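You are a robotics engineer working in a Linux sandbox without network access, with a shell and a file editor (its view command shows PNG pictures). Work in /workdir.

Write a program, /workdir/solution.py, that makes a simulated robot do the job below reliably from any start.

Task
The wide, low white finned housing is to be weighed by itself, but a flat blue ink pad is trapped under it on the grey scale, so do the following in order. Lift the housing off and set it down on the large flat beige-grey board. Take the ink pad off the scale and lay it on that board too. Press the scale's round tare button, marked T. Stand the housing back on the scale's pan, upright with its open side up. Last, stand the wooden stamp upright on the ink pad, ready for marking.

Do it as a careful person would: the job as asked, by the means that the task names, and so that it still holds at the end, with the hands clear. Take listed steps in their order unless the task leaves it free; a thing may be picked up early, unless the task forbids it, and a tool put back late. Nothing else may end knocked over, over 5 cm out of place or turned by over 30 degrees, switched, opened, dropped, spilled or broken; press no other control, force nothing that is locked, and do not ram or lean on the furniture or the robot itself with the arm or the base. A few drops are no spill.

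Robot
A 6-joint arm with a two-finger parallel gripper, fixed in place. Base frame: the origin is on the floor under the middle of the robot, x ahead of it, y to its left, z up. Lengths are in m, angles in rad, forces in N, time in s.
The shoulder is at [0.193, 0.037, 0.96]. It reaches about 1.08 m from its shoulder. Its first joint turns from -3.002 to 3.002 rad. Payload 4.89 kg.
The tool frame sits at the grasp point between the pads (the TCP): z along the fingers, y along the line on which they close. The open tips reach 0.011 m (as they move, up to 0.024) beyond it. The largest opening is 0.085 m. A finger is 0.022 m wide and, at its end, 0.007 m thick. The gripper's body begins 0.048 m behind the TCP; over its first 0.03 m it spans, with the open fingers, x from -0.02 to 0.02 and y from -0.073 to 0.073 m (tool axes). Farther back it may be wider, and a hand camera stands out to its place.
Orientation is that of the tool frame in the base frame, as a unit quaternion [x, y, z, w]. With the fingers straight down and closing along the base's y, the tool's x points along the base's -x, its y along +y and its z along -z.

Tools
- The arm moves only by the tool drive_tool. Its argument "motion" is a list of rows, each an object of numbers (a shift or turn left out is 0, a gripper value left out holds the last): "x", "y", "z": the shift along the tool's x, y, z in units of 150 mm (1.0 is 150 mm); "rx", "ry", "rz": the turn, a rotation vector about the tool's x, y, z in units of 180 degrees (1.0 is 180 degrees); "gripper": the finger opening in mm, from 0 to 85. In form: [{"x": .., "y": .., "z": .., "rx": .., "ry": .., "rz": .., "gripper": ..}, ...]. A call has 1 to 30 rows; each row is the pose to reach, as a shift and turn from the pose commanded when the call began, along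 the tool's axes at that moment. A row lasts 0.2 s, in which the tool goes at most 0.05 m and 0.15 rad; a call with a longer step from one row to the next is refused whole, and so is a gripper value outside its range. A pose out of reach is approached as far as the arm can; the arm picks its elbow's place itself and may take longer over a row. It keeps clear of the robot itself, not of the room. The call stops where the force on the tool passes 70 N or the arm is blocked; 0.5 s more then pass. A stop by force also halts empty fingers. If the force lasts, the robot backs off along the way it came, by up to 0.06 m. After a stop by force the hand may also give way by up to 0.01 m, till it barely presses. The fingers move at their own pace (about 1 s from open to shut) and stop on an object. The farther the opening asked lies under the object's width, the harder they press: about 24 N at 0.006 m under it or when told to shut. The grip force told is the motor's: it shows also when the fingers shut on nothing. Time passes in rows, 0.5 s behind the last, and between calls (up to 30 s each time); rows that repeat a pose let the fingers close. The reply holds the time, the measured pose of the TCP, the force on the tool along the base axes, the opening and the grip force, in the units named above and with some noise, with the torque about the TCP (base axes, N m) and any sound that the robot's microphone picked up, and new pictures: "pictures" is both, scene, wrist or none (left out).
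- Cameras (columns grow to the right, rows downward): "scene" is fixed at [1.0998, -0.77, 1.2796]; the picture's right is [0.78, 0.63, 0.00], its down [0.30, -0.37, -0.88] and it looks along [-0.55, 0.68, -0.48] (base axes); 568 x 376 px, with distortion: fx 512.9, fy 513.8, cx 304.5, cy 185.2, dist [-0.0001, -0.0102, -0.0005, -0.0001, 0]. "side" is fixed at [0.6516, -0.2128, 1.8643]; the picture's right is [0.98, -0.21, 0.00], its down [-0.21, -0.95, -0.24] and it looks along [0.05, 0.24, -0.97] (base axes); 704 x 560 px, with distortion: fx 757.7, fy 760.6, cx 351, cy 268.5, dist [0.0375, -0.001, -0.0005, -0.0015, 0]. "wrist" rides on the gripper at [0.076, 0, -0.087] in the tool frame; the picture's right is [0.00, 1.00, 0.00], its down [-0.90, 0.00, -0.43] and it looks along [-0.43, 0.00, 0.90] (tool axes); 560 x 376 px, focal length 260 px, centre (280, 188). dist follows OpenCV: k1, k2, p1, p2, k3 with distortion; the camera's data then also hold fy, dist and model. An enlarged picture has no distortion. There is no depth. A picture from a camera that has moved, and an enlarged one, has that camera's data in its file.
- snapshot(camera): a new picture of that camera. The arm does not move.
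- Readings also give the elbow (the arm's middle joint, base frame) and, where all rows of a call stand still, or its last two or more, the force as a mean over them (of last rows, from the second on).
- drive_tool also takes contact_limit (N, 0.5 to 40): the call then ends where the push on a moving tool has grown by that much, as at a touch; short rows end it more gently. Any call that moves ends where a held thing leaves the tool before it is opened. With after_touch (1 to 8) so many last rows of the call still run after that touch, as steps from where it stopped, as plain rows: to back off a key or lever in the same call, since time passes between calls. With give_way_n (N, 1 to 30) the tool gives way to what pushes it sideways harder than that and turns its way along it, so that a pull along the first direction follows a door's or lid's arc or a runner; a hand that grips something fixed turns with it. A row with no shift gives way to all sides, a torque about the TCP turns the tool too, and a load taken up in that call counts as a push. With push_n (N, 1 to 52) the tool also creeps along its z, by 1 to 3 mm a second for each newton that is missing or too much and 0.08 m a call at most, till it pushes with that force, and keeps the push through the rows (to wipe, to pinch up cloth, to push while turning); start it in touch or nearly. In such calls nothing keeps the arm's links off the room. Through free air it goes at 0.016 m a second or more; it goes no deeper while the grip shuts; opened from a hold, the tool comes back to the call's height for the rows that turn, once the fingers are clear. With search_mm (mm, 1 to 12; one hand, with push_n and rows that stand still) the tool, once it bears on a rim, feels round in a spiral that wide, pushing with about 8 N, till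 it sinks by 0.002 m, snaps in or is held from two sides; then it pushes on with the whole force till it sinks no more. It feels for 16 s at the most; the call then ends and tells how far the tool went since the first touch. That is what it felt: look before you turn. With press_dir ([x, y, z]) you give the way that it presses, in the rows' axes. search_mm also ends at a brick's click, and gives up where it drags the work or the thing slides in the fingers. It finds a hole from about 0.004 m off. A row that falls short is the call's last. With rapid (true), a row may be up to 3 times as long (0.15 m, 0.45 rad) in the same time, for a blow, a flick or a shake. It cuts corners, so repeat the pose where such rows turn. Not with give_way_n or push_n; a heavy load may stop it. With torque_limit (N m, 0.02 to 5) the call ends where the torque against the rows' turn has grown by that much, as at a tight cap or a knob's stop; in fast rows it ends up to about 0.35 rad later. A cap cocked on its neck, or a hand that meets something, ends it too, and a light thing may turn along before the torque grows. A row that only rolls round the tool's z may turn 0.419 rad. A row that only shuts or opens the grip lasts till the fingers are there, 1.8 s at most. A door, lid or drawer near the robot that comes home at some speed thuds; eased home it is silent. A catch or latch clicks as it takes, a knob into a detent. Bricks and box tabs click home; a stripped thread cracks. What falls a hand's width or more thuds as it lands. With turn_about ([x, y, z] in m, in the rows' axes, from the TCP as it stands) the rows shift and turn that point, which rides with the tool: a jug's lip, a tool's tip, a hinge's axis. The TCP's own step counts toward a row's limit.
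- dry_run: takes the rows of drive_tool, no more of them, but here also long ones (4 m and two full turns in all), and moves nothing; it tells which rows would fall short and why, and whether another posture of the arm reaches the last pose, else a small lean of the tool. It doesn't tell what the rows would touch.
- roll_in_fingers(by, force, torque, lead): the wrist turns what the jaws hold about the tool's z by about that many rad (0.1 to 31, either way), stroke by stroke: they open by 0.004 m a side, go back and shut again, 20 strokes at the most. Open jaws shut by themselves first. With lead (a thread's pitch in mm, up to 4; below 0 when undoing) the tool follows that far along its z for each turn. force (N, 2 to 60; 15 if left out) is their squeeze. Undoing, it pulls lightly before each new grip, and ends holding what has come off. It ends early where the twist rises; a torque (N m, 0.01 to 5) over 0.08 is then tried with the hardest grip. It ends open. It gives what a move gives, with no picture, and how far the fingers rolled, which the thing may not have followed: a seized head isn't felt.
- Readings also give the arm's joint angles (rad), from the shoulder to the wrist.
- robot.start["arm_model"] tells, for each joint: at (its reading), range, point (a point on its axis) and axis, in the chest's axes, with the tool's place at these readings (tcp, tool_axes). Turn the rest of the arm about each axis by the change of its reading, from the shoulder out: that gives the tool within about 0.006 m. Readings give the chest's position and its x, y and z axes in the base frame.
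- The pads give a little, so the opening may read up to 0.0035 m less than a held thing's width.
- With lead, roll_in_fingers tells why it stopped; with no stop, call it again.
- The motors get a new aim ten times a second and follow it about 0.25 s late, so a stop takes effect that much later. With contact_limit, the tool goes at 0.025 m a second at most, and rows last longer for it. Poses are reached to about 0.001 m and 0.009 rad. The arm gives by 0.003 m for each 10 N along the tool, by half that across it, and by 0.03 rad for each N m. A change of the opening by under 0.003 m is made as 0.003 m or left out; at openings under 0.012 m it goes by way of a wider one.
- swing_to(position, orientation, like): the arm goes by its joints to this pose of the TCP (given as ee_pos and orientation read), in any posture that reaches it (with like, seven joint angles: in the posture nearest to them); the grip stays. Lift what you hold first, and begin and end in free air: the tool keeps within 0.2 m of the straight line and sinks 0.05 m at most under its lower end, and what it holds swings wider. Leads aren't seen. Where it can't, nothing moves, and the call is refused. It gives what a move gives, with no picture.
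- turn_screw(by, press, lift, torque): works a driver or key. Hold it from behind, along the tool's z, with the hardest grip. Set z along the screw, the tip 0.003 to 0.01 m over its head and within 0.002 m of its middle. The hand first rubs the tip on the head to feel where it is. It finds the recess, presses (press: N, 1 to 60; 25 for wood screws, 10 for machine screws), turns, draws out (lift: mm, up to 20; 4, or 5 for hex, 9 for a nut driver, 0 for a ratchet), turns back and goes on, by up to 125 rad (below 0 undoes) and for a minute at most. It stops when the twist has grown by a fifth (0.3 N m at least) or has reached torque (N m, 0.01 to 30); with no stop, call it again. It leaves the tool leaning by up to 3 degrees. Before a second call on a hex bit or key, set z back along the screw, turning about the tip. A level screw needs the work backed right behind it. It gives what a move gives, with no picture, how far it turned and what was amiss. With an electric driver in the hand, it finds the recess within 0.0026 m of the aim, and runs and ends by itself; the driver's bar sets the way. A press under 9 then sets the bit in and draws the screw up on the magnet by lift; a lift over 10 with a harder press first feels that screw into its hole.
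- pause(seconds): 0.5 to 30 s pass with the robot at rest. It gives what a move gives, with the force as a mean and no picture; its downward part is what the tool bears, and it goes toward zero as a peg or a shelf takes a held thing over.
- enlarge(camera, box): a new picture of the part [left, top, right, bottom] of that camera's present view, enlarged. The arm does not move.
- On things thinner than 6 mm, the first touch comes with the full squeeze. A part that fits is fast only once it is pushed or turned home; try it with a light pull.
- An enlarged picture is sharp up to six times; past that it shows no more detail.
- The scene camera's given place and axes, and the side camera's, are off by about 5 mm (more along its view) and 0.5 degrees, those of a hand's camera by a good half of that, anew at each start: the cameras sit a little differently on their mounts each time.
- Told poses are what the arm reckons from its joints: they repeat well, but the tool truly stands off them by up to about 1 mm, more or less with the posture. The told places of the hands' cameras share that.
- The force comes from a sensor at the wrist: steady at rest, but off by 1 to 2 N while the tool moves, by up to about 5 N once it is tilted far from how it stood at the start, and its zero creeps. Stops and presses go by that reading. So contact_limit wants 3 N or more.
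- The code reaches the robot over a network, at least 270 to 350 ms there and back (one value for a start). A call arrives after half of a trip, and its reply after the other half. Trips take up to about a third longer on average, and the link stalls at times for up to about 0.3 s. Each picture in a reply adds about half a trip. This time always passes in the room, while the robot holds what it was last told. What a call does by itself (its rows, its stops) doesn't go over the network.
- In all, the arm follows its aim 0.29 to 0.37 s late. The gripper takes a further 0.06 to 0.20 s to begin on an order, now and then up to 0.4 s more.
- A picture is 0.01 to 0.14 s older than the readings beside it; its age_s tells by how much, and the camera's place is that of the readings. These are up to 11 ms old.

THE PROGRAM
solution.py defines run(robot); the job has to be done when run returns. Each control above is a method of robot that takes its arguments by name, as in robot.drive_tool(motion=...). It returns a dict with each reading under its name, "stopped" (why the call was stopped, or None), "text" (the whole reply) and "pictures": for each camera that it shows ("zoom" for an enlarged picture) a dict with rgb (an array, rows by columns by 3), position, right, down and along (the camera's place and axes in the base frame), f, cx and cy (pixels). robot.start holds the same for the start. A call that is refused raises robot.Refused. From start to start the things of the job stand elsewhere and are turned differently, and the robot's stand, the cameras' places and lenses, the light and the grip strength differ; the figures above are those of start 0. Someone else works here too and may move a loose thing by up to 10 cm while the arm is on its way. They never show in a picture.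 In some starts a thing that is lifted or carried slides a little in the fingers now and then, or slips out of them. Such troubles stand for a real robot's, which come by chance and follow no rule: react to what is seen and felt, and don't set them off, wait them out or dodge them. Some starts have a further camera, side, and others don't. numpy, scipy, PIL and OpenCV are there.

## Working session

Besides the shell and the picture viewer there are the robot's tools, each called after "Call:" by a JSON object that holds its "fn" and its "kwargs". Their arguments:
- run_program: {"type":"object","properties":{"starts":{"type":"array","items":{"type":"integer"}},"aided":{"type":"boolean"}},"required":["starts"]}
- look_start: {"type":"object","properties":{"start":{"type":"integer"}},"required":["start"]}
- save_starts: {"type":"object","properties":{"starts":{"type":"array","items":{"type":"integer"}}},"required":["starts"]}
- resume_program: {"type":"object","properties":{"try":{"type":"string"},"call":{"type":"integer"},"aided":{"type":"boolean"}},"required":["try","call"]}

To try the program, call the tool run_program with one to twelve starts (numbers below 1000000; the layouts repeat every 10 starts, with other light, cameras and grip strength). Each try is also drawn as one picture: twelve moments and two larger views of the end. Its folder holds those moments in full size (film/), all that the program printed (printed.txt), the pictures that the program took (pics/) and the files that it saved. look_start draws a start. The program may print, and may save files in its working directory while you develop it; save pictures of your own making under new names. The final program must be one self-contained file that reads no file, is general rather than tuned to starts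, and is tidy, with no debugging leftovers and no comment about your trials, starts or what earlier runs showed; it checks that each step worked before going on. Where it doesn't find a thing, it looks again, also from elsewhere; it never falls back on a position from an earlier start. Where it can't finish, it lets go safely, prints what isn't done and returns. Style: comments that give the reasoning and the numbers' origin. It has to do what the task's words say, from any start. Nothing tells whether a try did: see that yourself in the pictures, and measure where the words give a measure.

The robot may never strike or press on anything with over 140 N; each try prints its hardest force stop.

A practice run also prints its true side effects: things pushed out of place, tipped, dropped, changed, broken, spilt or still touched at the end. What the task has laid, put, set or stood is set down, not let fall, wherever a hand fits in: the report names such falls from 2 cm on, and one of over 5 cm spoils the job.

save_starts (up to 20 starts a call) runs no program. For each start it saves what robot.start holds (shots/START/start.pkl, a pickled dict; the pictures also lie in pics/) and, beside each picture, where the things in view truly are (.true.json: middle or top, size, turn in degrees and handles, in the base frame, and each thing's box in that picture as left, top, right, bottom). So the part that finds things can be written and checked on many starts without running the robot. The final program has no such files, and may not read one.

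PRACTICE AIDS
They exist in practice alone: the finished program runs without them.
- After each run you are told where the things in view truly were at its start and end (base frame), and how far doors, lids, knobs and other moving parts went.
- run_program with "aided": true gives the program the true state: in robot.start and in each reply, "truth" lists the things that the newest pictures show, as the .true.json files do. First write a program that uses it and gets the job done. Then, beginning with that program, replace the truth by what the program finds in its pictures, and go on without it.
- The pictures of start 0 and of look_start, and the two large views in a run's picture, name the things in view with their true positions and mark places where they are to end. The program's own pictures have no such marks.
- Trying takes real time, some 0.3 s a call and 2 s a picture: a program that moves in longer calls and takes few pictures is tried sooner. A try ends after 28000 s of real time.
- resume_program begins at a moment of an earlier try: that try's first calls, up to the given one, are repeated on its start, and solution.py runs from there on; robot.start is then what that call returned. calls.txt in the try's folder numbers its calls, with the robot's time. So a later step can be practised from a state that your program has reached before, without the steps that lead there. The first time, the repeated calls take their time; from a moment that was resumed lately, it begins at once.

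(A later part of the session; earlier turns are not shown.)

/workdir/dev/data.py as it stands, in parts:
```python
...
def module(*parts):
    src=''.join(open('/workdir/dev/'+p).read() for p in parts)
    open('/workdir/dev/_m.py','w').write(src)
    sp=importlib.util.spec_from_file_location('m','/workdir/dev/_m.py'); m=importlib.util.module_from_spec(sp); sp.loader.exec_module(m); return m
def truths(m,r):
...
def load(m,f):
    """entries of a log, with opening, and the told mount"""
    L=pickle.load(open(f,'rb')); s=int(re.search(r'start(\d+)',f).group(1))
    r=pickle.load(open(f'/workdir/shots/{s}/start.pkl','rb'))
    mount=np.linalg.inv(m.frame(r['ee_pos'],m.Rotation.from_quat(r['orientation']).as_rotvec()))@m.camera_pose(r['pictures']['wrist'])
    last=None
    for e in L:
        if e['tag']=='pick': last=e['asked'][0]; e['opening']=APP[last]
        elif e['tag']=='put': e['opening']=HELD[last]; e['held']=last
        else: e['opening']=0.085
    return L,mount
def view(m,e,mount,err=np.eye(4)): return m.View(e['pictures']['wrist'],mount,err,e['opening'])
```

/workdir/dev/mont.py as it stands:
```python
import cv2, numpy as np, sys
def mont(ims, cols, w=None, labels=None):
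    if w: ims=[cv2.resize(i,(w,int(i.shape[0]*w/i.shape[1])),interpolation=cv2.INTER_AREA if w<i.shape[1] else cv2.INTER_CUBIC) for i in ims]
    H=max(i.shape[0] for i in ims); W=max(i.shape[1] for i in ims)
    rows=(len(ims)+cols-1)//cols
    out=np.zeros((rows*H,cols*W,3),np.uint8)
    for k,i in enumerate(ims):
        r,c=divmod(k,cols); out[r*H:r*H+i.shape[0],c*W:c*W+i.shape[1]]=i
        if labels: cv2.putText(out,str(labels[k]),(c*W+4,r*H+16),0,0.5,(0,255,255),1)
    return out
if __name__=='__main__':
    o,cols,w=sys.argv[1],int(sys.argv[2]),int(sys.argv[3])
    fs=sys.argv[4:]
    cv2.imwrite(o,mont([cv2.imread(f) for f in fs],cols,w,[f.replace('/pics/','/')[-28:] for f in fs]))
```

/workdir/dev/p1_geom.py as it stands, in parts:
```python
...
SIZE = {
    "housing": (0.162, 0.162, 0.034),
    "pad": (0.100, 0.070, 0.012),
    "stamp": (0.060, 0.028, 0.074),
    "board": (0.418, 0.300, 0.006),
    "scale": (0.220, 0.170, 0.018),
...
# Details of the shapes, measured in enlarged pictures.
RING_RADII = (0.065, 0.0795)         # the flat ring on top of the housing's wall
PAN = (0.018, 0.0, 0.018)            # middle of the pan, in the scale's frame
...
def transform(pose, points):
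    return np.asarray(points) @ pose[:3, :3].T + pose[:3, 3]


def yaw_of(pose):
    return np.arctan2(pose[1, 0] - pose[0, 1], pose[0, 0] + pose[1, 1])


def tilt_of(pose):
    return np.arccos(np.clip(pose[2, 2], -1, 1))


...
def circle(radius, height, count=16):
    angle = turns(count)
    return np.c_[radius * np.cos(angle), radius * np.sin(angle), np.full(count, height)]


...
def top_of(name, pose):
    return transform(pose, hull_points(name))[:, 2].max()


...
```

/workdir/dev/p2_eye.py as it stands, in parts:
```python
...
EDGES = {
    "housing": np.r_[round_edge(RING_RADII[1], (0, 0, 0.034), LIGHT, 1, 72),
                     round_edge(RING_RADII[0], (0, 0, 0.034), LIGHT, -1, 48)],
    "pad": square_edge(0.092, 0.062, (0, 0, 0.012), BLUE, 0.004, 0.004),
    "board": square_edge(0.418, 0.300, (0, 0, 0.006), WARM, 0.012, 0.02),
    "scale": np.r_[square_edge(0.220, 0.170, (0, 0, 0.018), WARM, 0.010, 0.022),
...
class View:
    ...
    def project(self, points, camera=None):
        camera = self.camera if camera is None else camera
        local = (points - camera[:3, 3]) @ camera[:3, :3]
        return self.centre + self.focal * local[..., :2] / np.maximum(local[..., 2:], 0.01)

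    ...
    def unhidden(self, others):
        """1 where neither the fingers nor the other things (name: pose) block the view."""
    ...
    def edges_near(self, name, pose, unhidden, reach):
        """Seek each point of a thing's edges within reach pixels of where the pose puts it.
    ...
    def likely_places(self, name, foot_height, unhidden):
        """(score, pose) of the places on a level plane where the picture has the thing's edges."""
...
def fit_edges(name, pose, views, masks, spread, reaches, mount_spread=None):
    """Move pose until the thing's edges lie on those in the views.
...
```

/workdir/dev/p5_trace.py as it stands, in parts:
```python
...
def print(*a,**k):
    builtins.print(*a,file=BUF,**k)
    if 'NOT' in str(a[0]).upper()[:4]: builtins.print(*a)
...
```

View /workdir/dev/out/a.png

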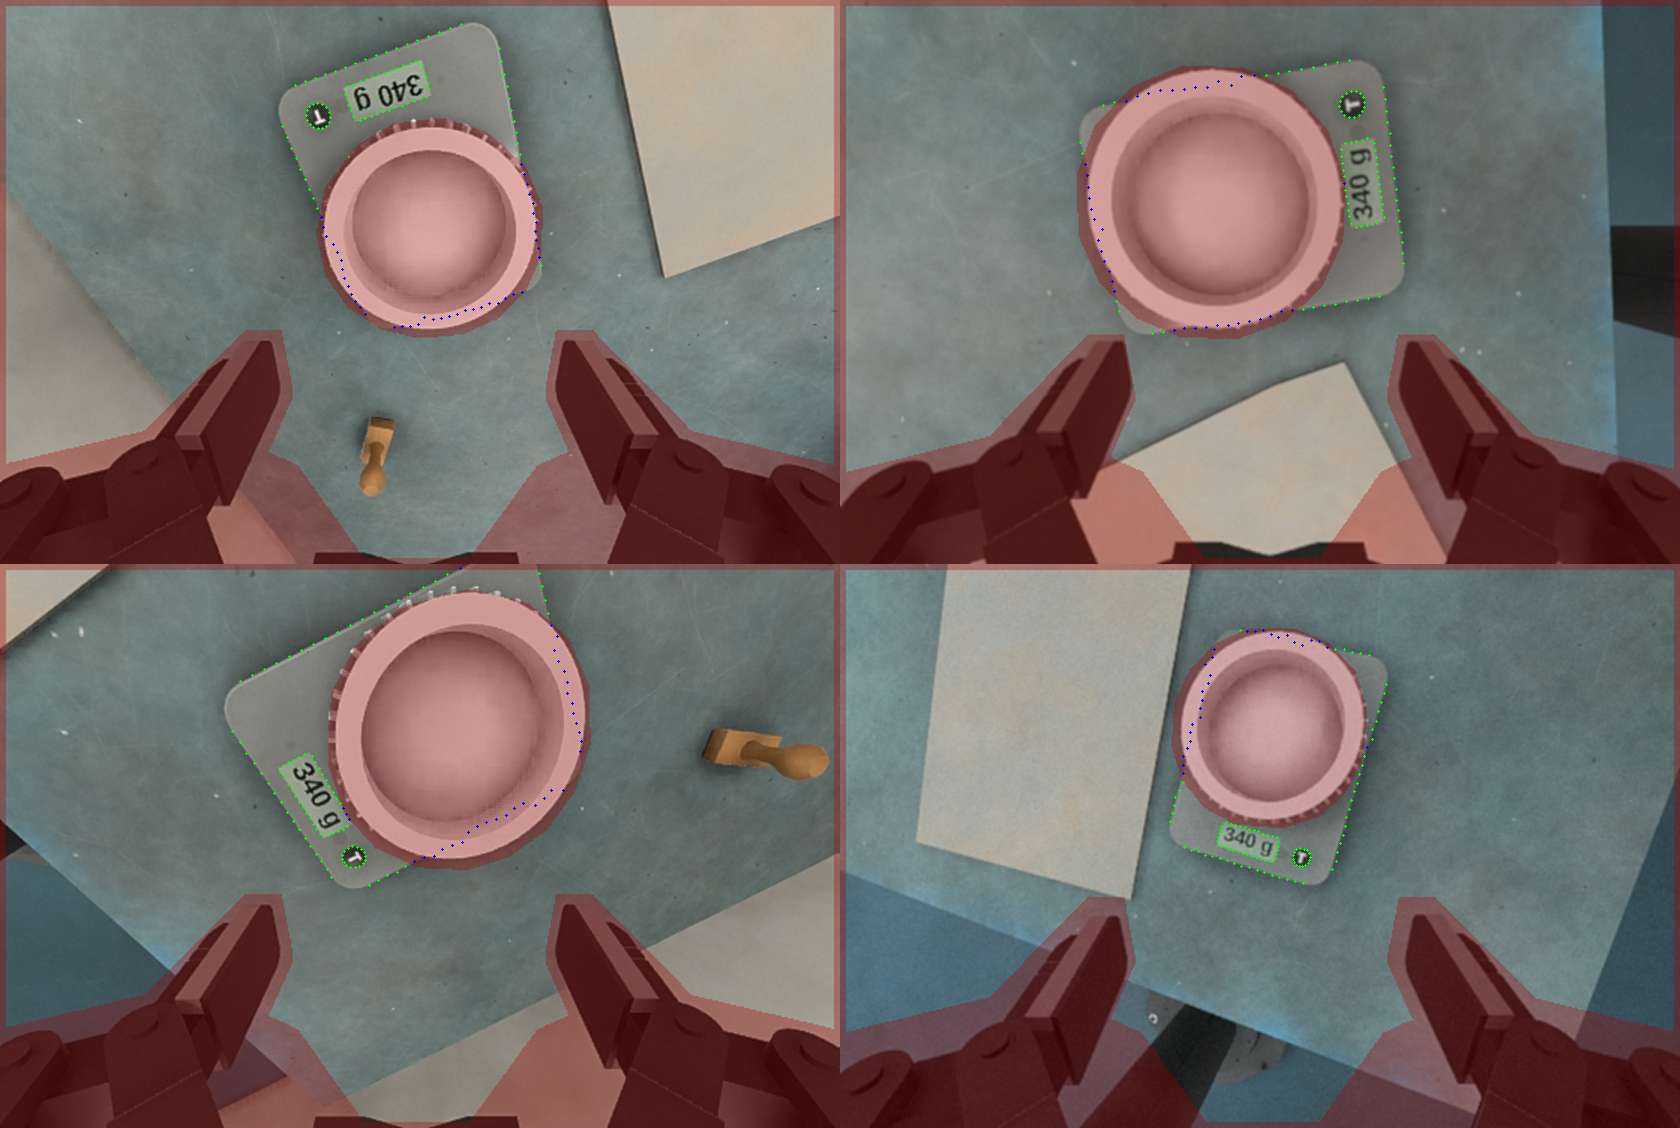

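```bash
cd /workdir && cat >> dev/data.py <<'E'
def calibrated(m,f):
    L,M=load(m,f); C=[r for r in L if r['tag']=='calib']; T=truths(m,C[0])
    views=[view(m,r,M) for r in C]; masks=[v.unhidden({'housing':T['housing'][0]}) for v in views]
    pose,err,hit,vis=m.fit_edges('scale',T['scale'][0],views,masks,(0.02,0.02,0.02,0.002,0.002,0.1),(10,6,3,2,2),(0.004,)*3+(0.006,)*3)
    state={}
    for e in L:
        state.update(truths(m,e)); e['state']=dict(state)
    return L,M,err,pose[2,3]
def yawerr(m,name,a,b):
    per={'housing':1e-9,'pad':np.pi,'board':np.pi,'scale':2*np.pi,'stamp':np.pi}[name]
    return np.degrees((m.yaw_of(a)-m.yaw_of(b)+per/2)%per-per/2)
E
cat > dev/t_search.py <<'E'
from data import *
import time
from multiprocessing import Pool
m=module('p1_geom.py','p2_eye.py')
np.set_printoptions(precision=1,suppress=True,linewidth=200)
def one(f):
    L,M,err,table=calibrated(m,f); out=[]
    for i,e in enumerate(L):
        if e['tag']=='put': continue
        v=view(m,e,M,err)
        for name in ('housing','pad','board','scale'):
            S=e['state']; T=truths(m,e)
            if name in S: top=m.top_of(name,S[name][0])
            else: top=0.79
            others={n:p for n,(p,_) in S.items() if n!=name and m.top_of(n,p)>top+0.003}
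            mk=v.unhidden(others)
            t=time.time(); c=[]
            for h in {'housing':(0.006,0.024),'pad':(0.012,),'board':(0,),'scale':(0,)}[name]:
                c+=v.likely_places(name,table+h,mk)
            t1=time.time()-t
            fits=[]
            for sc,p in c:
                sp=(0.02,0.02,0.015,0.1,0.1,0.2) if name in('housing','pad') else (0.02,0.02,0.002,0.003,0.003,0.2)
                q,_,hit,vis=m.fit_edges(name,p,[v],[mk],sp,(8,4,2,2))
                fits.append((hit,vis,q,sc/len(m.EDGES[name])))
            for hit,vis,q,sc in fits:
                if name in S:
                    mid=(0,0,m.SIZE[name][2]/2)
                    d=1000*(m.transform(q,mid)-m.transform(S[name][0],mid)); ye=yawerr(m,name,q,S[name][0])
                else: d=np.full(3,999.); ye=0
                out.append(dict(f=f,i=i,tag=e['tag'],name=name,asked=name in e.get('asked',[]),hit=hit,vis=vis,sc=sc,d=d,ye=ye,tilt=np.degrees(m.tilt_of(q)),ttilt=S[name][1] if name in S else 0,t=t1,t2=time.time()-t-t1))
    return out
if __name__=='__main__':
    R=sum(Pool(os.cpu_count()).map(one,sorted(glob.glob('runs/00[45]_*/log.pkl'))),[])
    pickle.dump(R,open('dev/out/search.pkl','wb'))
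E
nproc; time OMP_NUM_THREADS=1 OPENBLAS_NUM_THREADS=1 python3 dev/t_search.py
cat > dev/t_search2.py <<'E'
import pickle,numpy as np,collections
np.set_printoptions(precision=2,suppress=True,linewidth=200)
R=pickle.load(open('dev/out/search.pkl','rb'))
for name in ('housing','pad','board','scale'):
    Q=[r for r in R if r['name']==name]
    good=lambda r: np.linalg.norm(r['d'])<12 and abs(r['ye'])<5
    G=[r for r in Q if good(r)]; B=[r for r in Q if not good(r)]
    print('=====',name,len(G),len(B),'time',np.mean([r['t'] for r in Q]),np.max([r['t'] for r in Q]),np.mean([r['t2'] for r in Q]))
    A=collections.defaultdict(list)
    for r in Q:
        if r['asked']: A[r['f'],r['i']].append(r)
    best=[max(v,key=lambda r:r['hit']*r['vis']) for v in A.values()]
    ok=[r for r in best if good(r)]
    print('asked',len(best),'ok',len(ok),'mean',np.mean([r['d'] for r in ok],0),'sd',np.std([r['d'] for r in ok],0),'max',np.abs([r['d'] for r in ok]).max(0),'yaw',np.abs([r['ye'] for r in ok]).max(),'tilt',np.percentile([r['tilt'] for r in ok],[50,90,100]))
    print(' hit pct',np.percentile([r['hit'] for r in ok],[0,5,25,50]),'vis',np.percentile([r['vis'] for r in ok],[0,5,25,50]))
    for r in best:
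        if not good(r): print('  MISS',r['f'][5:17],r['i'],r['tag'],'hit %.2f vis %.2f'%(r['hit'],r['vis']),r['d'],r['ye'])
    print(' worst false:')
    for r in sorted([r for r in B if r['vis']>0.25],key=lambda r:-r['hit'])[:8]: print('   ',r['f'][5:17],r['i'],r['tag'],'hit %.2f vis %.2f sc %.2f'%(r['hit'],r['vis'],r['sc']),r['d'],'%.0f'%r['ye'])
E
python3 dev/t_search2.py
```

```text
2
===== housing 437 919 time 0.02878466186973549 0.08271479606628418 0.109238040658225
asked 88 ok 88 mean [ 0.58 -0.4  -4.51] sd [1.4  1.54 2.26] max [3.55 5.02 9.9 ] yaw 2.8173840203431274e-08 tilt [0.23 0.44 0.59]
 hit pct [0.98 0.99 1.   1.  ] vis [0.81 0.82 0.85 1.  ]
 worst false:
    004_start0/l 12 look_at hit 1.00 vis 0.73 sc 0.63 [ 2.88 -6.93 14.81] -0
    004_start4/l 12 look_at hit 1.00 vis 1.00 sc 0.78 [-5.24 -3.1  12.5 ] -0
    005_start0/l 22 look_at hit 1.00 vis 1.00 sc 0.75 [ 3.14 -2.24 13.17] 0
    005_start1/l 14 look_at hit 1.00 vis 1.00 sc 0.72 [ 5.54  0.75 13.01] -0
    005_start1/l 15 look_at hit 1.00 vis 1.00 sc 0.84 [-1.7  -6.37 12.59] -0
    005_start2/l 15 look_at hit 1.00 vis 0.73 sc 0.60 [ 2.33 -4.25 12.61] 0
    005_start3/l 15 look_at hit 1.00 vis 0.67 sc 0.57 [ 0.43 -2.85 12.85] -0
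    005_start5/l 5 look_at hit 1.00 vis 0.35 sc 0.31 [ -3.58 -11.68 -12.09] -0
===== pad 92 586 time 0.14197926605697228 0.3644280433654785 0.038776708211870674
asked 77 ok 62 mean [ 1.    0.06 -8.52] sd [0.92 1.61 1.5 ] max [ 2.76  3.51 11.36] yaw 0.6910812681995178 tilt [2.85 3.49 4.5 ]
 hit pct [0.99 1.   1.   1.  ] vis [0.82 0.87 1.   1.  ]
  MISS 004_start0/l 12 look_at hit 1.00 vis 1.00 [  5.52  -4.49 -16.38] -0.08541198210194546
  MISS 004_start4/l 12 look_at hit 1.00 vis 1.00 [  1.02 -11.03 -31.41] -0.8390270948385872
  MISS 005_start0/l 15 look_at hit 1.00 vis 1.00 [  5.46  -4.06 -16.94] -0.01957296794241576
  MISS 005_start1/l 15 look_at hit 1.00 vis 1.00 [  3.13  -5.63 -20.36] -0.044429645106235954
  MISS 005_start14/ 15 look_at hit 1.00 vis 1.00 [  1.41  -7.26 -19.04] -0.4849841522477413
  MISS 005_start2/l 15 look_at hit 1.00 vis 1.00 [  2.22  -9.68 -20.89] -0.696389513224485
  MISS 005_start3/l 15 look_at hit 1.00 vis 1.00 [  2.7   -6.53 -21.58] -0.3896236864764563
  MISS 005_start5/l 15 look_at hit 1.00 vis 1.00 [  1.09  -4.92 -18.49] -0.8257210744215198
  MISS 005_start6/l 15 look_at hit 1.00 vis 1.00 [  6.02  -6.3  -24.9 ] -0.5083086130815276
  MISS 005_start6/l 25 look_at hit 1.00 vis 1.00 [  1.05  -0.4  -12.09] -0.5399039080085309
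  MISS 005_start6/l 51 look_at hit 1.00 vis 1.00 [  1.11   3.27 -12.31] -0.6993996332913337
  MISS 005_start7/l 15 look_at hit 1.00 vis 1.00 [  6.35  -5.8  -21.45] -0.363938897991933
  MISS 005_start7/l 22 look_at hit 1.00 vis 1.00 [  2.04  -1.38 -11.76] 0.021245126848978963
  MISS 005_start8/l 15 look_at hit 1.00 vis 1.00 [  3.79 -11.18 -29.65] -0.3525821825474622
  MISS 005_start9/l 15 look_at hit 1.00 vis 1.00 [  3.39 -10.55 -23.7 ] -0.01776830067567323
 worst false:
    004_start0/l 10 look_at hit 1.00 vis 1.00 sc 0.74 [  2.6  -17.14 -21.22] -0
    004_start0/l 11 look_at hit 1.00 vis 1.00 sc 0.75 [  2.71 -17.03 -21.73] -0
    004_start0/l 12 look_at hit 1.00 vis 1.00 sc 0.73 [  5.52  -4.49 -16.38] -0
    004_start4/l 10 look_at hit 1.00 vis 1.00 sc 0.76 [ -8.79 -15.51 -20.79] 1
    004_start4/l 11 look_at hit 1.00 vis 1.00 sc 0.74 [ -8.76 -15.32 -20.51] 0
    004_start4/l 12 look_at hit 1.00 vis 1.00 sc 0.73 [  1.02 -11.03 -31.41] -1
    004_start4/l 17 look_at hit 1.00 vis 1.00 sc 0.78 [ -2.86   2.58 -14.64] 0
    004_start4/l 18 look_at hit 1.00 vis 1.00 sc 0.76 [  1.52  18.54 -15.16] -0
===== board 246 432 time 0.12258505680568099 0.23453927040100098 0.04690363414168006
asked 62 ok 62 mean [ 1.04  0.63 -2.57] sd [1.89 2.07 0.96] max [4.54 4.52 4.76] yaw 1.283374103677805 tilt [0.08 0.11 0.15]
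 hit pct [0.87 0.9  0.91 0.95] vis [0.65 0.69 0.72 0.75]
 worst false:
    004_start0/l 1 calib hit 1.00 vis 0.28 sc 0.24 [50.46 66.74 -0.52] -89
    004_start0/l 19 look_at hit 1.00 vis 0.29 sc 0.25 [50.57 66.14 -0.62] -89
    005_start0/l 1 calib hit 1.00 vis 0.28 sc 0.24 [50.14 66.6  -0.4 ] -89
    005_start0/l 31 look_at hit 1.00 vis 0.29 sc 0.25 [50.47 66.07 -0.51] -89
    005_start0/l 38 look_at hit 1.00 vis 0.27 sc 0.24 [50.45 66.04 -0.55] -89
    005_start0/l 39 look_at hit 1.00 vis 0.28 sc 0.25 [50.14 65.97 -0.56] -88
    005_start1/l 16 look_at hit 1.00 vis 0.26 sc 0.22 [48.3  59.19 -0.65] 90
    005_start2/l 1 calib hit 1.00 vis 0.28 sc 0.25 [68.05 49.05 -0.8 ] 90
===== scale 217 461 time 0.3025450727580923 0.6410691738128662 0.0473227884213833
asked 50 ok 50 mean [ 0.32  0.09 -0.61] sd [0.78 0.81 0.7 ] max [2.08 2.67 2.02] yaw 0.7075596806923881 tilt [0.02 0.04 0.05]
 hit pct [0.89 0.94 0.98 1.  ] vis [0.49 0.51 0.74 0.78]
 worst false:
    004_start0/l 23 look_at hit 1.00 vis 0.27 sc 0.24 [ 18.52 258.13  -0.61] 8
    005_start6/l 35 look_at hit 0.92 vis 0.30 sc 0.24 [ -2.86 228.53  -0.62] -86
    005_start6/l 16 look_at hit 0.89 vis 0.27 sc 0.22 [ -3.86 227.59  -0.61] -86
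    005_start2/l 38 look_at hit 0.86 vis 0.33 sc 0.25 [ 43.81 272.11  -1.53] -8
    004_start4/l 6 look_at hit 0.85 vis 0.30 sc 0.24 [ -3.28 253.75  -0.53] -72
    005_start5/l 16 look_at hit 0.82 vis 0.35 sc 0.24 [ 24.58 262.54  -0.02] -2
    005_start5/l 32 look_at hit 0.80 vis 0.36 sc 0.24 [ 51.69 288.58   0.  ] -93
    005_start2/l 31 look_at hit 0.80 vis 0.35 sc 0.27 [ 71.76 293.03  -0.78] -98
real	2m26.324s
user	4m46.051s
sys	0m1.138s
```

```bash
cd /workdir && cat > dev/t_dims.py <<'E'
from data import *
import collections
m=module('p1_geom.py','p2_eye.py')
np.set_printoptions(precision=2,suppress=True,linewidth=200)
D=collections.defaultdict(list); ims=[]
for f in sorted(glob.glob('runs/00[45]_*/log.pkl')):
    L,M,err,table=calibrated(m,f)
    for i,e in enumerate(L):
        if e['tag']=='put': continue
        v=view(m,e,M,err); T=truths(m,e); S=e['state']
        for name in ('housing','pad','board','scale'):
            if name not in T or T[name][1]>1: continue
            top=m.top_of(name,T[name][0])
            mk=v.unhidden({n:p for n,(p,_) in S.items() if n!=name and m.top_of(n,p)>top+0.003})
            pose,_,hit,vis=m.fit_edges(name,T[name][0],[v],[mk],(0.003,0.003,1e-5,1e-5,1e-5,0.02),(4,3))
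            if vis<0.6: continue
            fo,no,s,sh=v.edges_near(name,pose,mk,3); E=m.EDGES[name]
            at=v.project(m.transform(pose,E[:,:3])); out=v.project(m.transform(pose,E[:,:3]+0.001*E[:,3:6]))
            ppm=((out-at)*no).sum(1); r=((fo-at)*no).sum(1)*np.sign(ppm); ppm=np.abs(ppm)
            if name=='housing': g=np.where(np.arange(len(E))<72,'outer','inner')
            else: g=np.array(['%d%s'%(x[6],'x' if abs(x[3])>.99 else 'y' if abs(x[4])>.99 else 'r') if x[6] else 'btn' for x in E])
            for k in set(g):
                q=(g==k)&sh
                if q.sum()>0.7*(g==k).sum(): D[name,k].append((np.median(ppm[q]),np.mean(np.clip(r[q],-2.5,2.5)),np.std(r[q]),pose[2,3]))
            if name in e.get('asked',[]) and name in('housing','pad') and f.endswith('start1/log.pkl') and len(ims)<12:
                c=at.mean(0).astype(int); h=int(np.ptp(at,axis=0).max()*0.62); 
                k=480/(2*h); A=np.array([[k,0,-(c[0]-h)*k],[0,k,-(c[1]-h)*k]],float)
                im=cv2.warpAffine(e['pictures']['wrist']['rgb'][...,::-1].copy(),A,(480,480),flags=cv2.INTER_CUBIC)
                for p,q in zip(at,fo):
                    cv2.circle(im,tuple(np.round(A@np.r_[p,1]).astype(int)),1,(0,0,255),-1); cv2.circle(im,tuple(np.round(A@np.r_[q,1]).astype(int)),1,(0,255,0),-1)
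                ims.append(im)
for k in sorted(D):
    a=np.array(D[k]); X=np.c_[a[:,0],np.ones(len(a))]; c=np.linalg.lstsq(X,a[:,1],rcond=None)[0]
    print(k,len(a),'mm %.2f px %.2f'%tuple(c),'only mm %.2f'%(a[:,1]@a[:,0]/(a[:,0]@a[:,0])),'resid %.2f'%np.std(a[:,1]-X@c),'within %.2f'%a[:,2].mean(),'ppm',a[:,0].min().round(2),a[:,0].max().round(2))
cv2.imwrite('dev/out/a.png',mont(ims,4))
E
python3 dev/t_dims.py
```

```text
('board', np.str_('1x')) 38 mm -0.59 px -0.70 only mm -1.83 resid 0.18 within 1.00 ppm 0.35 0.74
('board', np.str_('1y')) 89 mm -1.26 px 0.20 only mm -0.92 resid 0.20 within 0.61 ppm 0.44 0.84
('housing', np.str_('inner')) 212 mm 0.41 px 0.72 only mm 1.09 resid 0.21 within 0.60 ppm 0.45 1.69
('housing', np.str_('outer')) 210 mm -0.87 px -0.24 only mm -1.09 resid 0.26 within 0.57 ppm 0.46 1.73
('pad', np.str_('3x')) 153 mm -0.44 px -0.49 only mm -0.93 resid 0.40 within 0.86 ppm 0.37 1.97
('pad', np.str_('3y')) 150 mm -0.43 px -0.59 only mm -0.99 resid 0.37 within 0.99 ppm 0.46 1.59
('scale', np.str_('1x')) 77 mm -1.20 px 0.70 only mm -0.45 resid 0.27 within 0.33 ppm 0.37 1.45
('scale', np.str_('1y')) 74 mm -0.53 px 0.60 only mm -0.05 resid 0.34 within 0.44 ppm 0.31 2.18
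('scale', np.str_('2x')) 124 mm -0.12 px 0.34 only mm 0.24 resid 0.09 within 0.31 ppm 0.45 1.44
('scale', np.str_('2y')) 147 mm -0.53 px 0.21 only mm -0.30 resid 0.12 within 0.45 ppm 0.35 1.38
('scale', np.str_('btn')) 153 mm 0.17 px -0.09 only mm 0.07 resid 0.17 within 0.36 ppm 0.36 1.76
```

View /workdir/dev/out/a.png

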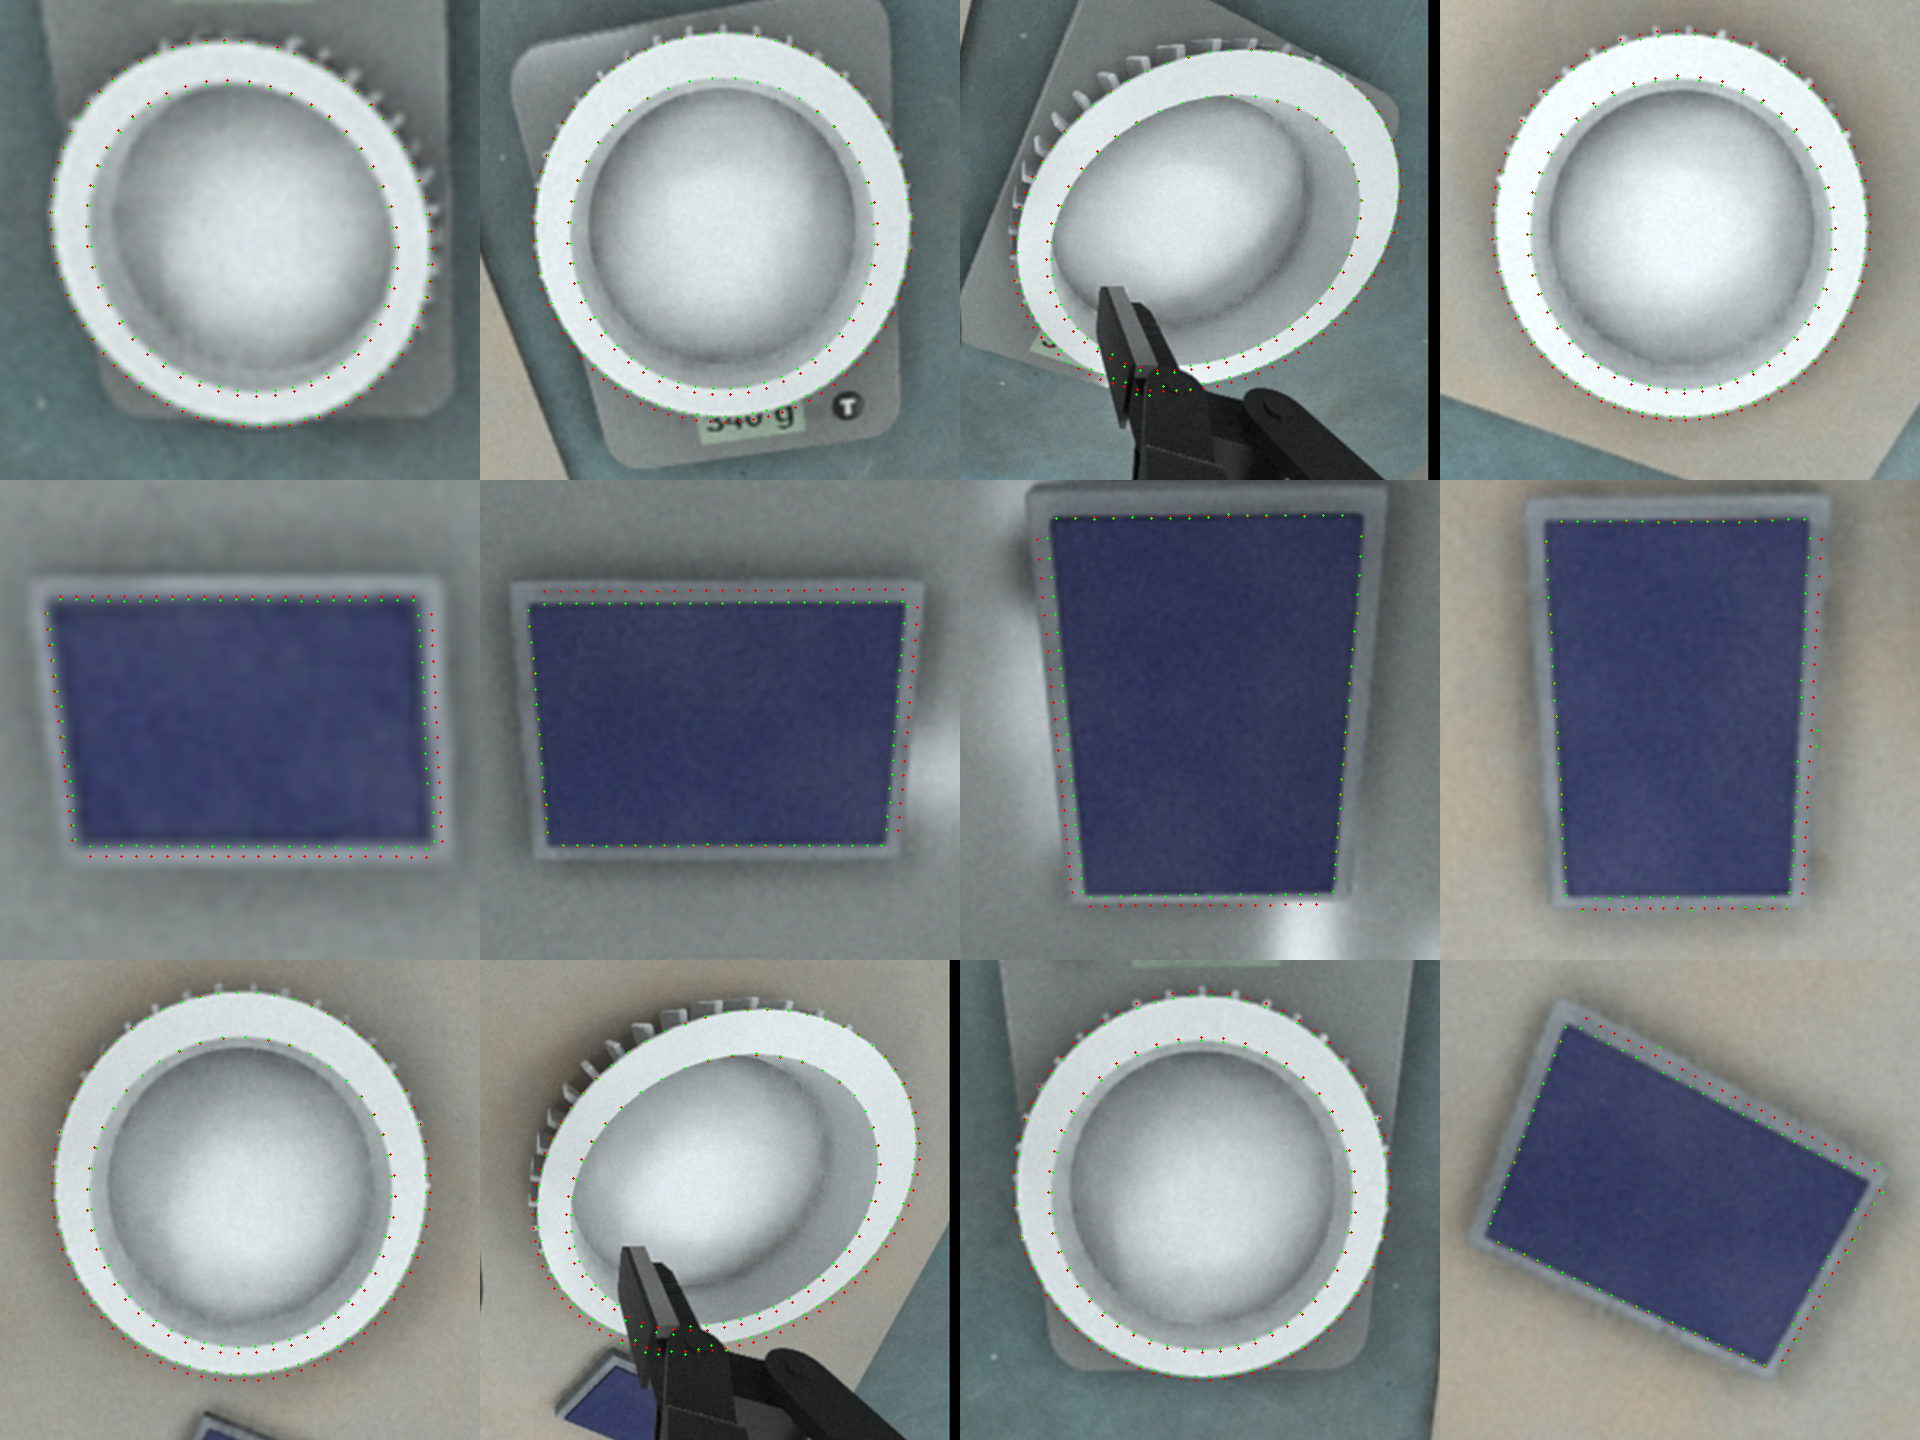

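```bash
cd /workdir && cat > dev/t_dims.py <<'E'
from data import *
import collections
m=module('p1_geom.py','p2_eye.py')
np.set_printoptions(precision=2,suppress=True,linewidth=200)
D=collections.defaultdict(list)
for f in sorted(glob.glob('runs/00[45]_*/log.pkl')):
    L,M,err,table=calibrated(m,f)
    for i,e in enumerate(L):
        if e['tag']=='put': continue
        v=view(m,e,M,err); T=truths(m,e); S=e['state']
        for name in ('housing','pad','board','scale'):
            if name not in T or T[name][1]>1: continue
            top=m.top_of(name,T[name][0])
            mk=v.unhidden({n:p for n,(p,_) in S.items() if n!=name and m.top_of(n,p)>top+0.003})
            pose,_,hit,vis=m.fit_edges(name,T[name][0],[v],[mk],(0.003,0.003,1e-5,1e-5,1e-5,0.02),(6,))
            if vis<0.6: continue
            fo,no,s,sh=v.edges_near(name,pose,mk,5); E=m.EDGES[name]
            P=m.transform(pose,E[:,:3]); at=v.project(P)
            J=lambda d: ((v.project(P+d*0.001)-at)*no).sum(1)
            ppm=J(E[:,3:6]@pose[:3,:3].T); r=((fo-at)*no).sum(1)
            if name=='housing': g=np.where(np.arange(len(E))<72,'outer','inner')
            else: g=np.array(['%d%s'%(x[6],'x' if abs(x[3])>.99 else 'y' if abs(x[4])>.99 else 'r') if x[6] else 'btn' for x in E])
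            keys=sorted(set(g))
            G=np.array([ppm*(g==k) for k in keys]+[J(np.array([0,0,1.])),np.sign(ppm)]).T
            N=np.array([J(np.array([1.,0,0])),J(np.array([0,1.,0]))]+([J(np.cross((0,0,10),P-pose[:3,3]))] if name!='housing' else [])).T
            q=sh&(np.abs(r)<3.5); N=N[q]; pr=np.eye(q.sum())-N@np.linalg.pinv(N)
            D[name].append((pr@G[q],pr@r[q],keys,f))
for k in D:
    G=np.concatenate([d[0] for d in D[k]]); r=np.concatenate([d[1] for d in D[k]]); keys=D[k][0][2]
    for lab,cols in (('all',slice(None)),('no px',slice(0,-1)),('no z',list(range(len(keys)))+[-1]),('only mm',slice(0,-2))):
        w=np.ones(len(r))
        for it in range(5):
            c=np.linalg.lstsq(G[:,cols]*w[:,None],r*w,rcond=None)[0]; res=r-G[:,cols]@c; w=1/np.sqrt(1+(res/0.5)**2)
        print(k,lab,keys,c,'rms %.3f med %.3f'%(res.std(),np.median(np.abs(res))))
E
python3 dev/t_dims.py
```

```text
housing all [np.str_('inner'), np.str_('outer')] [ 1.14 -1.56  0.09  0.21] rms 0.326 med 0.149
housing no px [np.str_('inner'), np.str_('outer')] [ 1.28 -1.3  -0.11] rms 0.332 med 0.163
housing no z [np.str_('inner'), np.str_('outer')] [ 1.12 -1.53  0.2 ] rms 0.326 med 0.150
housing only mm [np.str_('inner'), np.str_('outer')] [ 1.31 -1.33] rms 0.332 med 0.163
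board all [np.str_('1x'), np.str_('1y')] [-3.39 -2.13  0.91  0.54] rms 0.558 med 0.346
board no px [np.str_('1x'), np.str_('1y')] [-1.79 -0.75 -0.41] rms 0.559 med 0.350
board no z [np.str_('1x'), np.str_('1y')] [-2.56 -1.44  0.33] rms 0.558 med 0.347
board only mm [np.str_('1x'), np.str_('1y')] [-2.   -0.89] rms 0.560 med 0.349
scale all [np.str_('1x'), np.str_('1y'), np.str_('2x'), np.str_('2y'), np.str_('btn')] [-0.68 -0.42 -0.23 -0.78 -0.42 -0.44  0.46] rms 0.487 med 0.255
scale no px [np.str_('1x'), np.str_('1y'), np.str_('2x'), np.str_('2y'), np.str_('btn')] [-0.01  0.21  0.32 -0.23  0.1  -0.81] rms 0.508 med 0.266
scale no z [np.str_('1x'), np.str_('1y'), np.str_('2x'), np.str_('2y'), np.str_('btn')] [-0.91 -0.64 -0.32 -0.89 -0.49  0.52] rms 0.491 med 0.257
scale only mm [np.str_('1x'), np.str_('1y'), np.str_('2x'), np.str_('2y'), np.str_('btn')] [-0.29 -0.05  0.26 -0.33  0.14] rms 0.521 med 0.270
pad all [np.str_('3x'), np.str_('3y')] [-1.82 -1.73  1.5   0.09] rms 0.400 med 0.166
pad no px [np.str_('3x'), np.str_('3y')] [-1.63 -1.58  1.01] rms 0.399 med 0.166
pad no z [np.str_('3x'), np.str_('3y')] [-1.36 -1.38 -0.07] rms 0.400 med 0.168
pad only mm [np.str_('3x'), np.str_('3y')] [-1.43 -1.45] rms 0.402 med 0.168
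```

```bash
cd /workdir && sed -i 's/^RING_RADII = (0.065, 0.0795)  /RING_RADII = (0.0637, 0.0782) /' dev/p1_geom.py && sed -i 's/square_edge(0.092, 0.062, (0, 0, 0.012)/square_edge(0.089, 0.059, (0, 0, 0.012)/; s/square_edge(0.418, 0.300, (0, 0, 0.006)/square_edge(0.414, 0.298, (0, 0, 0.006)/' dev/p2_eye.py && time OMP_NUM_THREADS=1 OPENBLAS_NUM_THREADS=1 python3 dev/t_search.py; python3 dev/t_search2.py
```

```text
===== housing 430 926 time 0.030548338341501963 0.09849143028259277 0.11756388135364274
asked 88 ok 88 mean [ 0.34 -0.06 -0.12] sd [0.78 0.71 1.03] max [2.5  1.97 7.68] yaw 2.848747342998673e-08 tilt [0.24 0.41 0.72]
 hit pct [0.98 0.99 1.   1.  ] vis [0.81 0.82 0.85 1.  ]
 worst false:
    004_start0/l 12 look_at hit 1.00 vis 0.74 sc 0.65 [ 2.76 -6.31 13.26] -0
    004_start4/l 12 look_at hit 1.00 vis 1.00 sc 0.82 [-5.25 -3.02 12.54] 0
    004_start4/l 17 look_at hit 1.00 vis 1.00 sc 0.83 [-3.66 -2.92 11.48] -0
    005_start0/l 13 look_at hit 1.00 vis 1.00 sc 0.82 [ 4.87  1.44 11.99] -0
    005_start0/l 15 look_at hit 1.00 vis 0.74 sc 0.65 [ 1.23 -6.23 12.86] 0
    005_start0/l 48 look_at hit 1.00 vis 0.32 sc 0.27 [-1.62 14.46 19.08] -0
    005_start1/l 13 look_at hit 1.00 vis 1.00 sc 0.81 [ 4.95  0.49 11.47] 0
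    005_start1/l 14 look_at hit 1.00 vis 1.00 sc 0.80 [ 5.08  0.69 11.8 ] 0
===== pad 173 505 time 0.14369834911155138 0.37566113471984863 0.03999235566738432
asked 77 ok 77 mean [ 0.39 -0.11 -0.36] sd [0.74 0.97 2.08] max [ 2.86  3.44 11.04] yaw 0.6117859872605821 tilt [0.6  1.26 2.08]
 hit pct [1. 1. 1. 1.] vis [0.82 0.9  1.   1.  ]
 worst false:
    005_start2/l 40 look_at hit 1.00 vis 0.26 sc 0.17 [491.14  62.96   2.76] 66
    005_start9/l 42 look_at hit 0.96 vis 0.34 sc 0.27 [313.24 207.89   5.01] -4
    005_start7/l 35 look_at hit 0.96 vis 0.31 sc 0.25 [433.92  71.23   5.55] -34
    005_start2/l 40 look_at hit 0.95 vis 0.26 sc 0.17 [483.6   57.59   6.47] 66
    004_start4/l 30 look_at hit 0.92 vis 0.35 sc 0.28 [551.17 102.28   4.53] -16
    005_start3/l 25 look_at hit 0.89 vis 0.38 sc 0.29 [ -6.51 -21.04   5.84] 0
    005_start1/l 23 look_at hit 0.89 vis 0.49 sc 0.31 [312.17 385.47   4.4 ] 25
    005_start5/l 41 look_at hit 0.88 vis 0.55 sc 0.38 [387.92 103.27   6.28] 60
===== board 249 429 time 0.12694143334672867 0.2370157241821289 0.04974390975141947
asked 62 ok 62 mean [ 0.96  0.46 -0.07] sd [1.85 2.13 0.7 ] max [3.92 3.86 1.5 ] yaw 1.1864418239319274 tilt [0.09 0.11 0.15]
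 hit pct [0.88 0.92 0.94 0.96] vis [0.65 0.7  0.72 0.75]
 worst false:
    004_start0/l 1 calib hit 1.00 vis 0.28 sc 0.24 [51.89 64.94 -0.57] -89
    004_start0/l 19 look_at hit 1.00 vis 0.29 sc 0.25 [51.88 64.3  -0.63] -89
    004_start0/l 24 look_at hit 1.00 vis 0.25 sc 0.22 [52.   64.34 -0.67] -89
    005_start0/l 1 calib hit 1.00 vis 0.28 sc 0.24 [51.5  64.82 -0.46] -89
    005_start0/l 31 look_at hit 1.00 vis 0.30 sc 0.26 [51.75 64.13 -0.51] -89
    005_start0/l 38 look_at hit 1.00 vis 0.27 sc 0.25 [51.78 64.19 -0.55] -89
    005_start0/l 39 look_at hit 1.00 vis 0.29 sc 0.26 [51.38 64.15 -0.56] -88
    005_start1/l 16 look_at hit 1.00 vis 0.25 sc 0.23 [49.65 57.33 -0.68] 90
===== scale 217 461 time 0.32086840632390834 0.7634761333465576 0.051186411078348974
asked 50 ok 50 mean [ 0.32  0.09 -0.61] sd [0.78 0.81 0.7 ] max [2.08 2.67 2.02] yaw 0.7075596806923881 tilt [0.02 0.04 0.05]
 hit pct [0.89 0.94 0.98 1.  ] vis [0.49 0.51 0.74 0.78]
 worst false:
    004_start0/l 23 look_at hit 1.00 vis 0.27 sc 0.24 [ 18.52 258.13  -0.61] 8
    005_start6/l 35 look_at hit 0.92 vis 0.30 sc 0.24 [ -2.86 228.53  -0.62] -86
    005_start6/l 16 look_at hit 0.89 vis 0.27 sc 0.22 [ -3.86 227.59  -0.61] -86
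    005_start2/l 38 look_at hit 0.86 vis 0.33 sc 0.25 [ 43.81 272.11  -1.53] -8
    004_start4/l 6 look_at hit 0.85 vis 0.30 sc 0.24 [ -3.28 253.75  -0.53] -72
    005_start5/l 16 look_at hit 0.82 vis 0.35 sc 0.24 [ 24.58 262.54  -0.02] -2
    005_start5/l 32 look_at hit 0.80 vis 0.36 sc 0.24 [ 51.69 288.58   0.  ] -93
    005_start2/l 31 look_at hit 0.80 vis 0.35 sc 0.27 [ 71.76 293.03  -0.78] -98
real	2m32.168s
user	5m0.310s
sys	0m0.646s
```

```bash
cd /workdir && cat > dev/t_dbg.py <<'E'
from data import *
m=module('p1_geom.py','p2_eye.py')
np.set_printoptions(precision=2,suppress=True,linewidth=200)
R=pickle.load(open('dev/out/search.pkl','rb'))
for r in R:
    if r['name']=='housing' and r['f'].endswith('005_start0/log.pkl') and r['i'] in (10,11,12,13,14,15,16) and r['hit']>0.7: print(r['i'],r['tag'],r['hit'],r['vis'],r['d'],r['tilt'])
L,M,err,table=calibrated(m,'runs/005_start0/log.pkl')
for i in range(10,17): print(i,L[i]['tag'],L[i].get('asked'),{k:(v[0][:3,3]*1000,v[1]) for k,v in truths(m,L[i]).items() if k=='housing'},view(m,L[i],M).camera[:3,3])
E
python3 dev/t_dbg.py
```

```text
12 look_at 1.0 1.0 [ 0.46  0.29 -0.53] 0.16369039658607573
12 look_at 1.0 1.0 [0.63 0.37 0.72] 0.1001238729808028
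13 look_at 1.0 1.0 [ 0.27  0.15 -0.4 ] 0.16065387437805045
13 look_at 1.0 1.0 [ 4.87  1.44 11.99] 0.1527392097145105
14 look_at 0.9916666666666667 1.0 [ 0.48  0.08 -0.22] 0.17285862290166398
14 look_at 0.9916666666666667 1.0 [ 4.99  1.26 11.87] 0.1566532721404568
15 look_at 1.0 0.75 [ 0.24 -0.91 -1.16] 0.2505987128171748
15 look_at 1.0 0.7416666666666667 [ 1.23 -6.23 12.86] 0.1682386020288171
10 put None {'housing': (array([623., 102., 790.]), 3)} [0.66 0.2  0.91]
11 put None {'housing': (array([564., 201., 791.]), 2)} [0.6  0.3  0.91]
12 look_at ['housing'] {'housing': (array([565., 201., 766.]), 0)} [0.61 0.22 1.06]
13 look_at ['board'] {'housing': (array([565., 201., 766.]), 0)} [0.72 0.25 1.2 ]
14 look_at ['board'] {'housing': (array([565., 201., 766.]), 0)} [0.72 0.24 1.2 ]
15 look_at ['pad'] {'housing': (array([565., 201., 766.]), 0)} [0.6  0.   1.33]
16 look_at ['pad'] {'housing': (array([565., 201., 766.]), 0)} [ 0.7  -0.11  1.03]
```

```bash
cd /workdir && cat > dev/t_dbg.py <<'E'
from data import *
m=module('p1_geom.py','p2_eye.py')
np.set_printoptions(precision=2,suppress=True,linewidth=200)
L,M,err,table=calibrated(m,'runs/005_start0/log.pkl')
e=L[13]; v=view(m,e,M,err); mk=v.unhidden({}); T=e['state']['housing'][0]
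ls=m.least_squares
def spy(*a,**k):
    r=ls(*a,**k); print('   ',r.nfev,r.status,'cost %.2f'%r.cost,r.x); return r
m.least_squares=spy
for h in (0.006,0.024):
    sc,p=v.likely_places('housing',table+h,mk)[0]
    print(1000*(p[:3,3]-T[:3,3]))
    q,_,hit,vis=m.fit_edges('housing',p,[v],[mk],(0.02,0.02,0.015,0.1,0.1,0.2),(8,4,2,2))
    print(1000*(q[:3,3]-T[:3,3]),hit,vis)
E
python3 dev/t_dbg.py
```

```text
[ 1.    1.   -0.48]
    5 2 cost 5.27 [-0.05 -0.04 -0.02 -0.03  0.06 -0.  ]
    5 2 cost 2.17 [-0.04 -0.04  0.01 -0.01  0.02 -0.  ]
    5 2 cost 1.08 [-0.04 -0.04  0.01 -0.01  0.02 -0.  ]
    5 2 cost 0.97 [-0.04 -0.04  0.01 -0.01  0.03  0.  ]
[ 0.23  0.14 -0.4 ] 1.0 1.0
[ 5.    3.17 17.52]
    12 0 cost 3.58 [-0.17 -0.13 -0.93  0.01  0.02 -0.7 ]
    12 0 cost 1.42 [-0.16 -0.13 -0.91  0.    0.02  0.04]
    12 0 cost 1.60 [-0.14 -0.12 -0.86 -0.    0.03 -0.75]
    12 2 cost 1.15 [-0.01 -0.09 -0.37  0.01  0.02  0.5 ]
[ 4.83  1.46 11.99] 1.0 1.0
```

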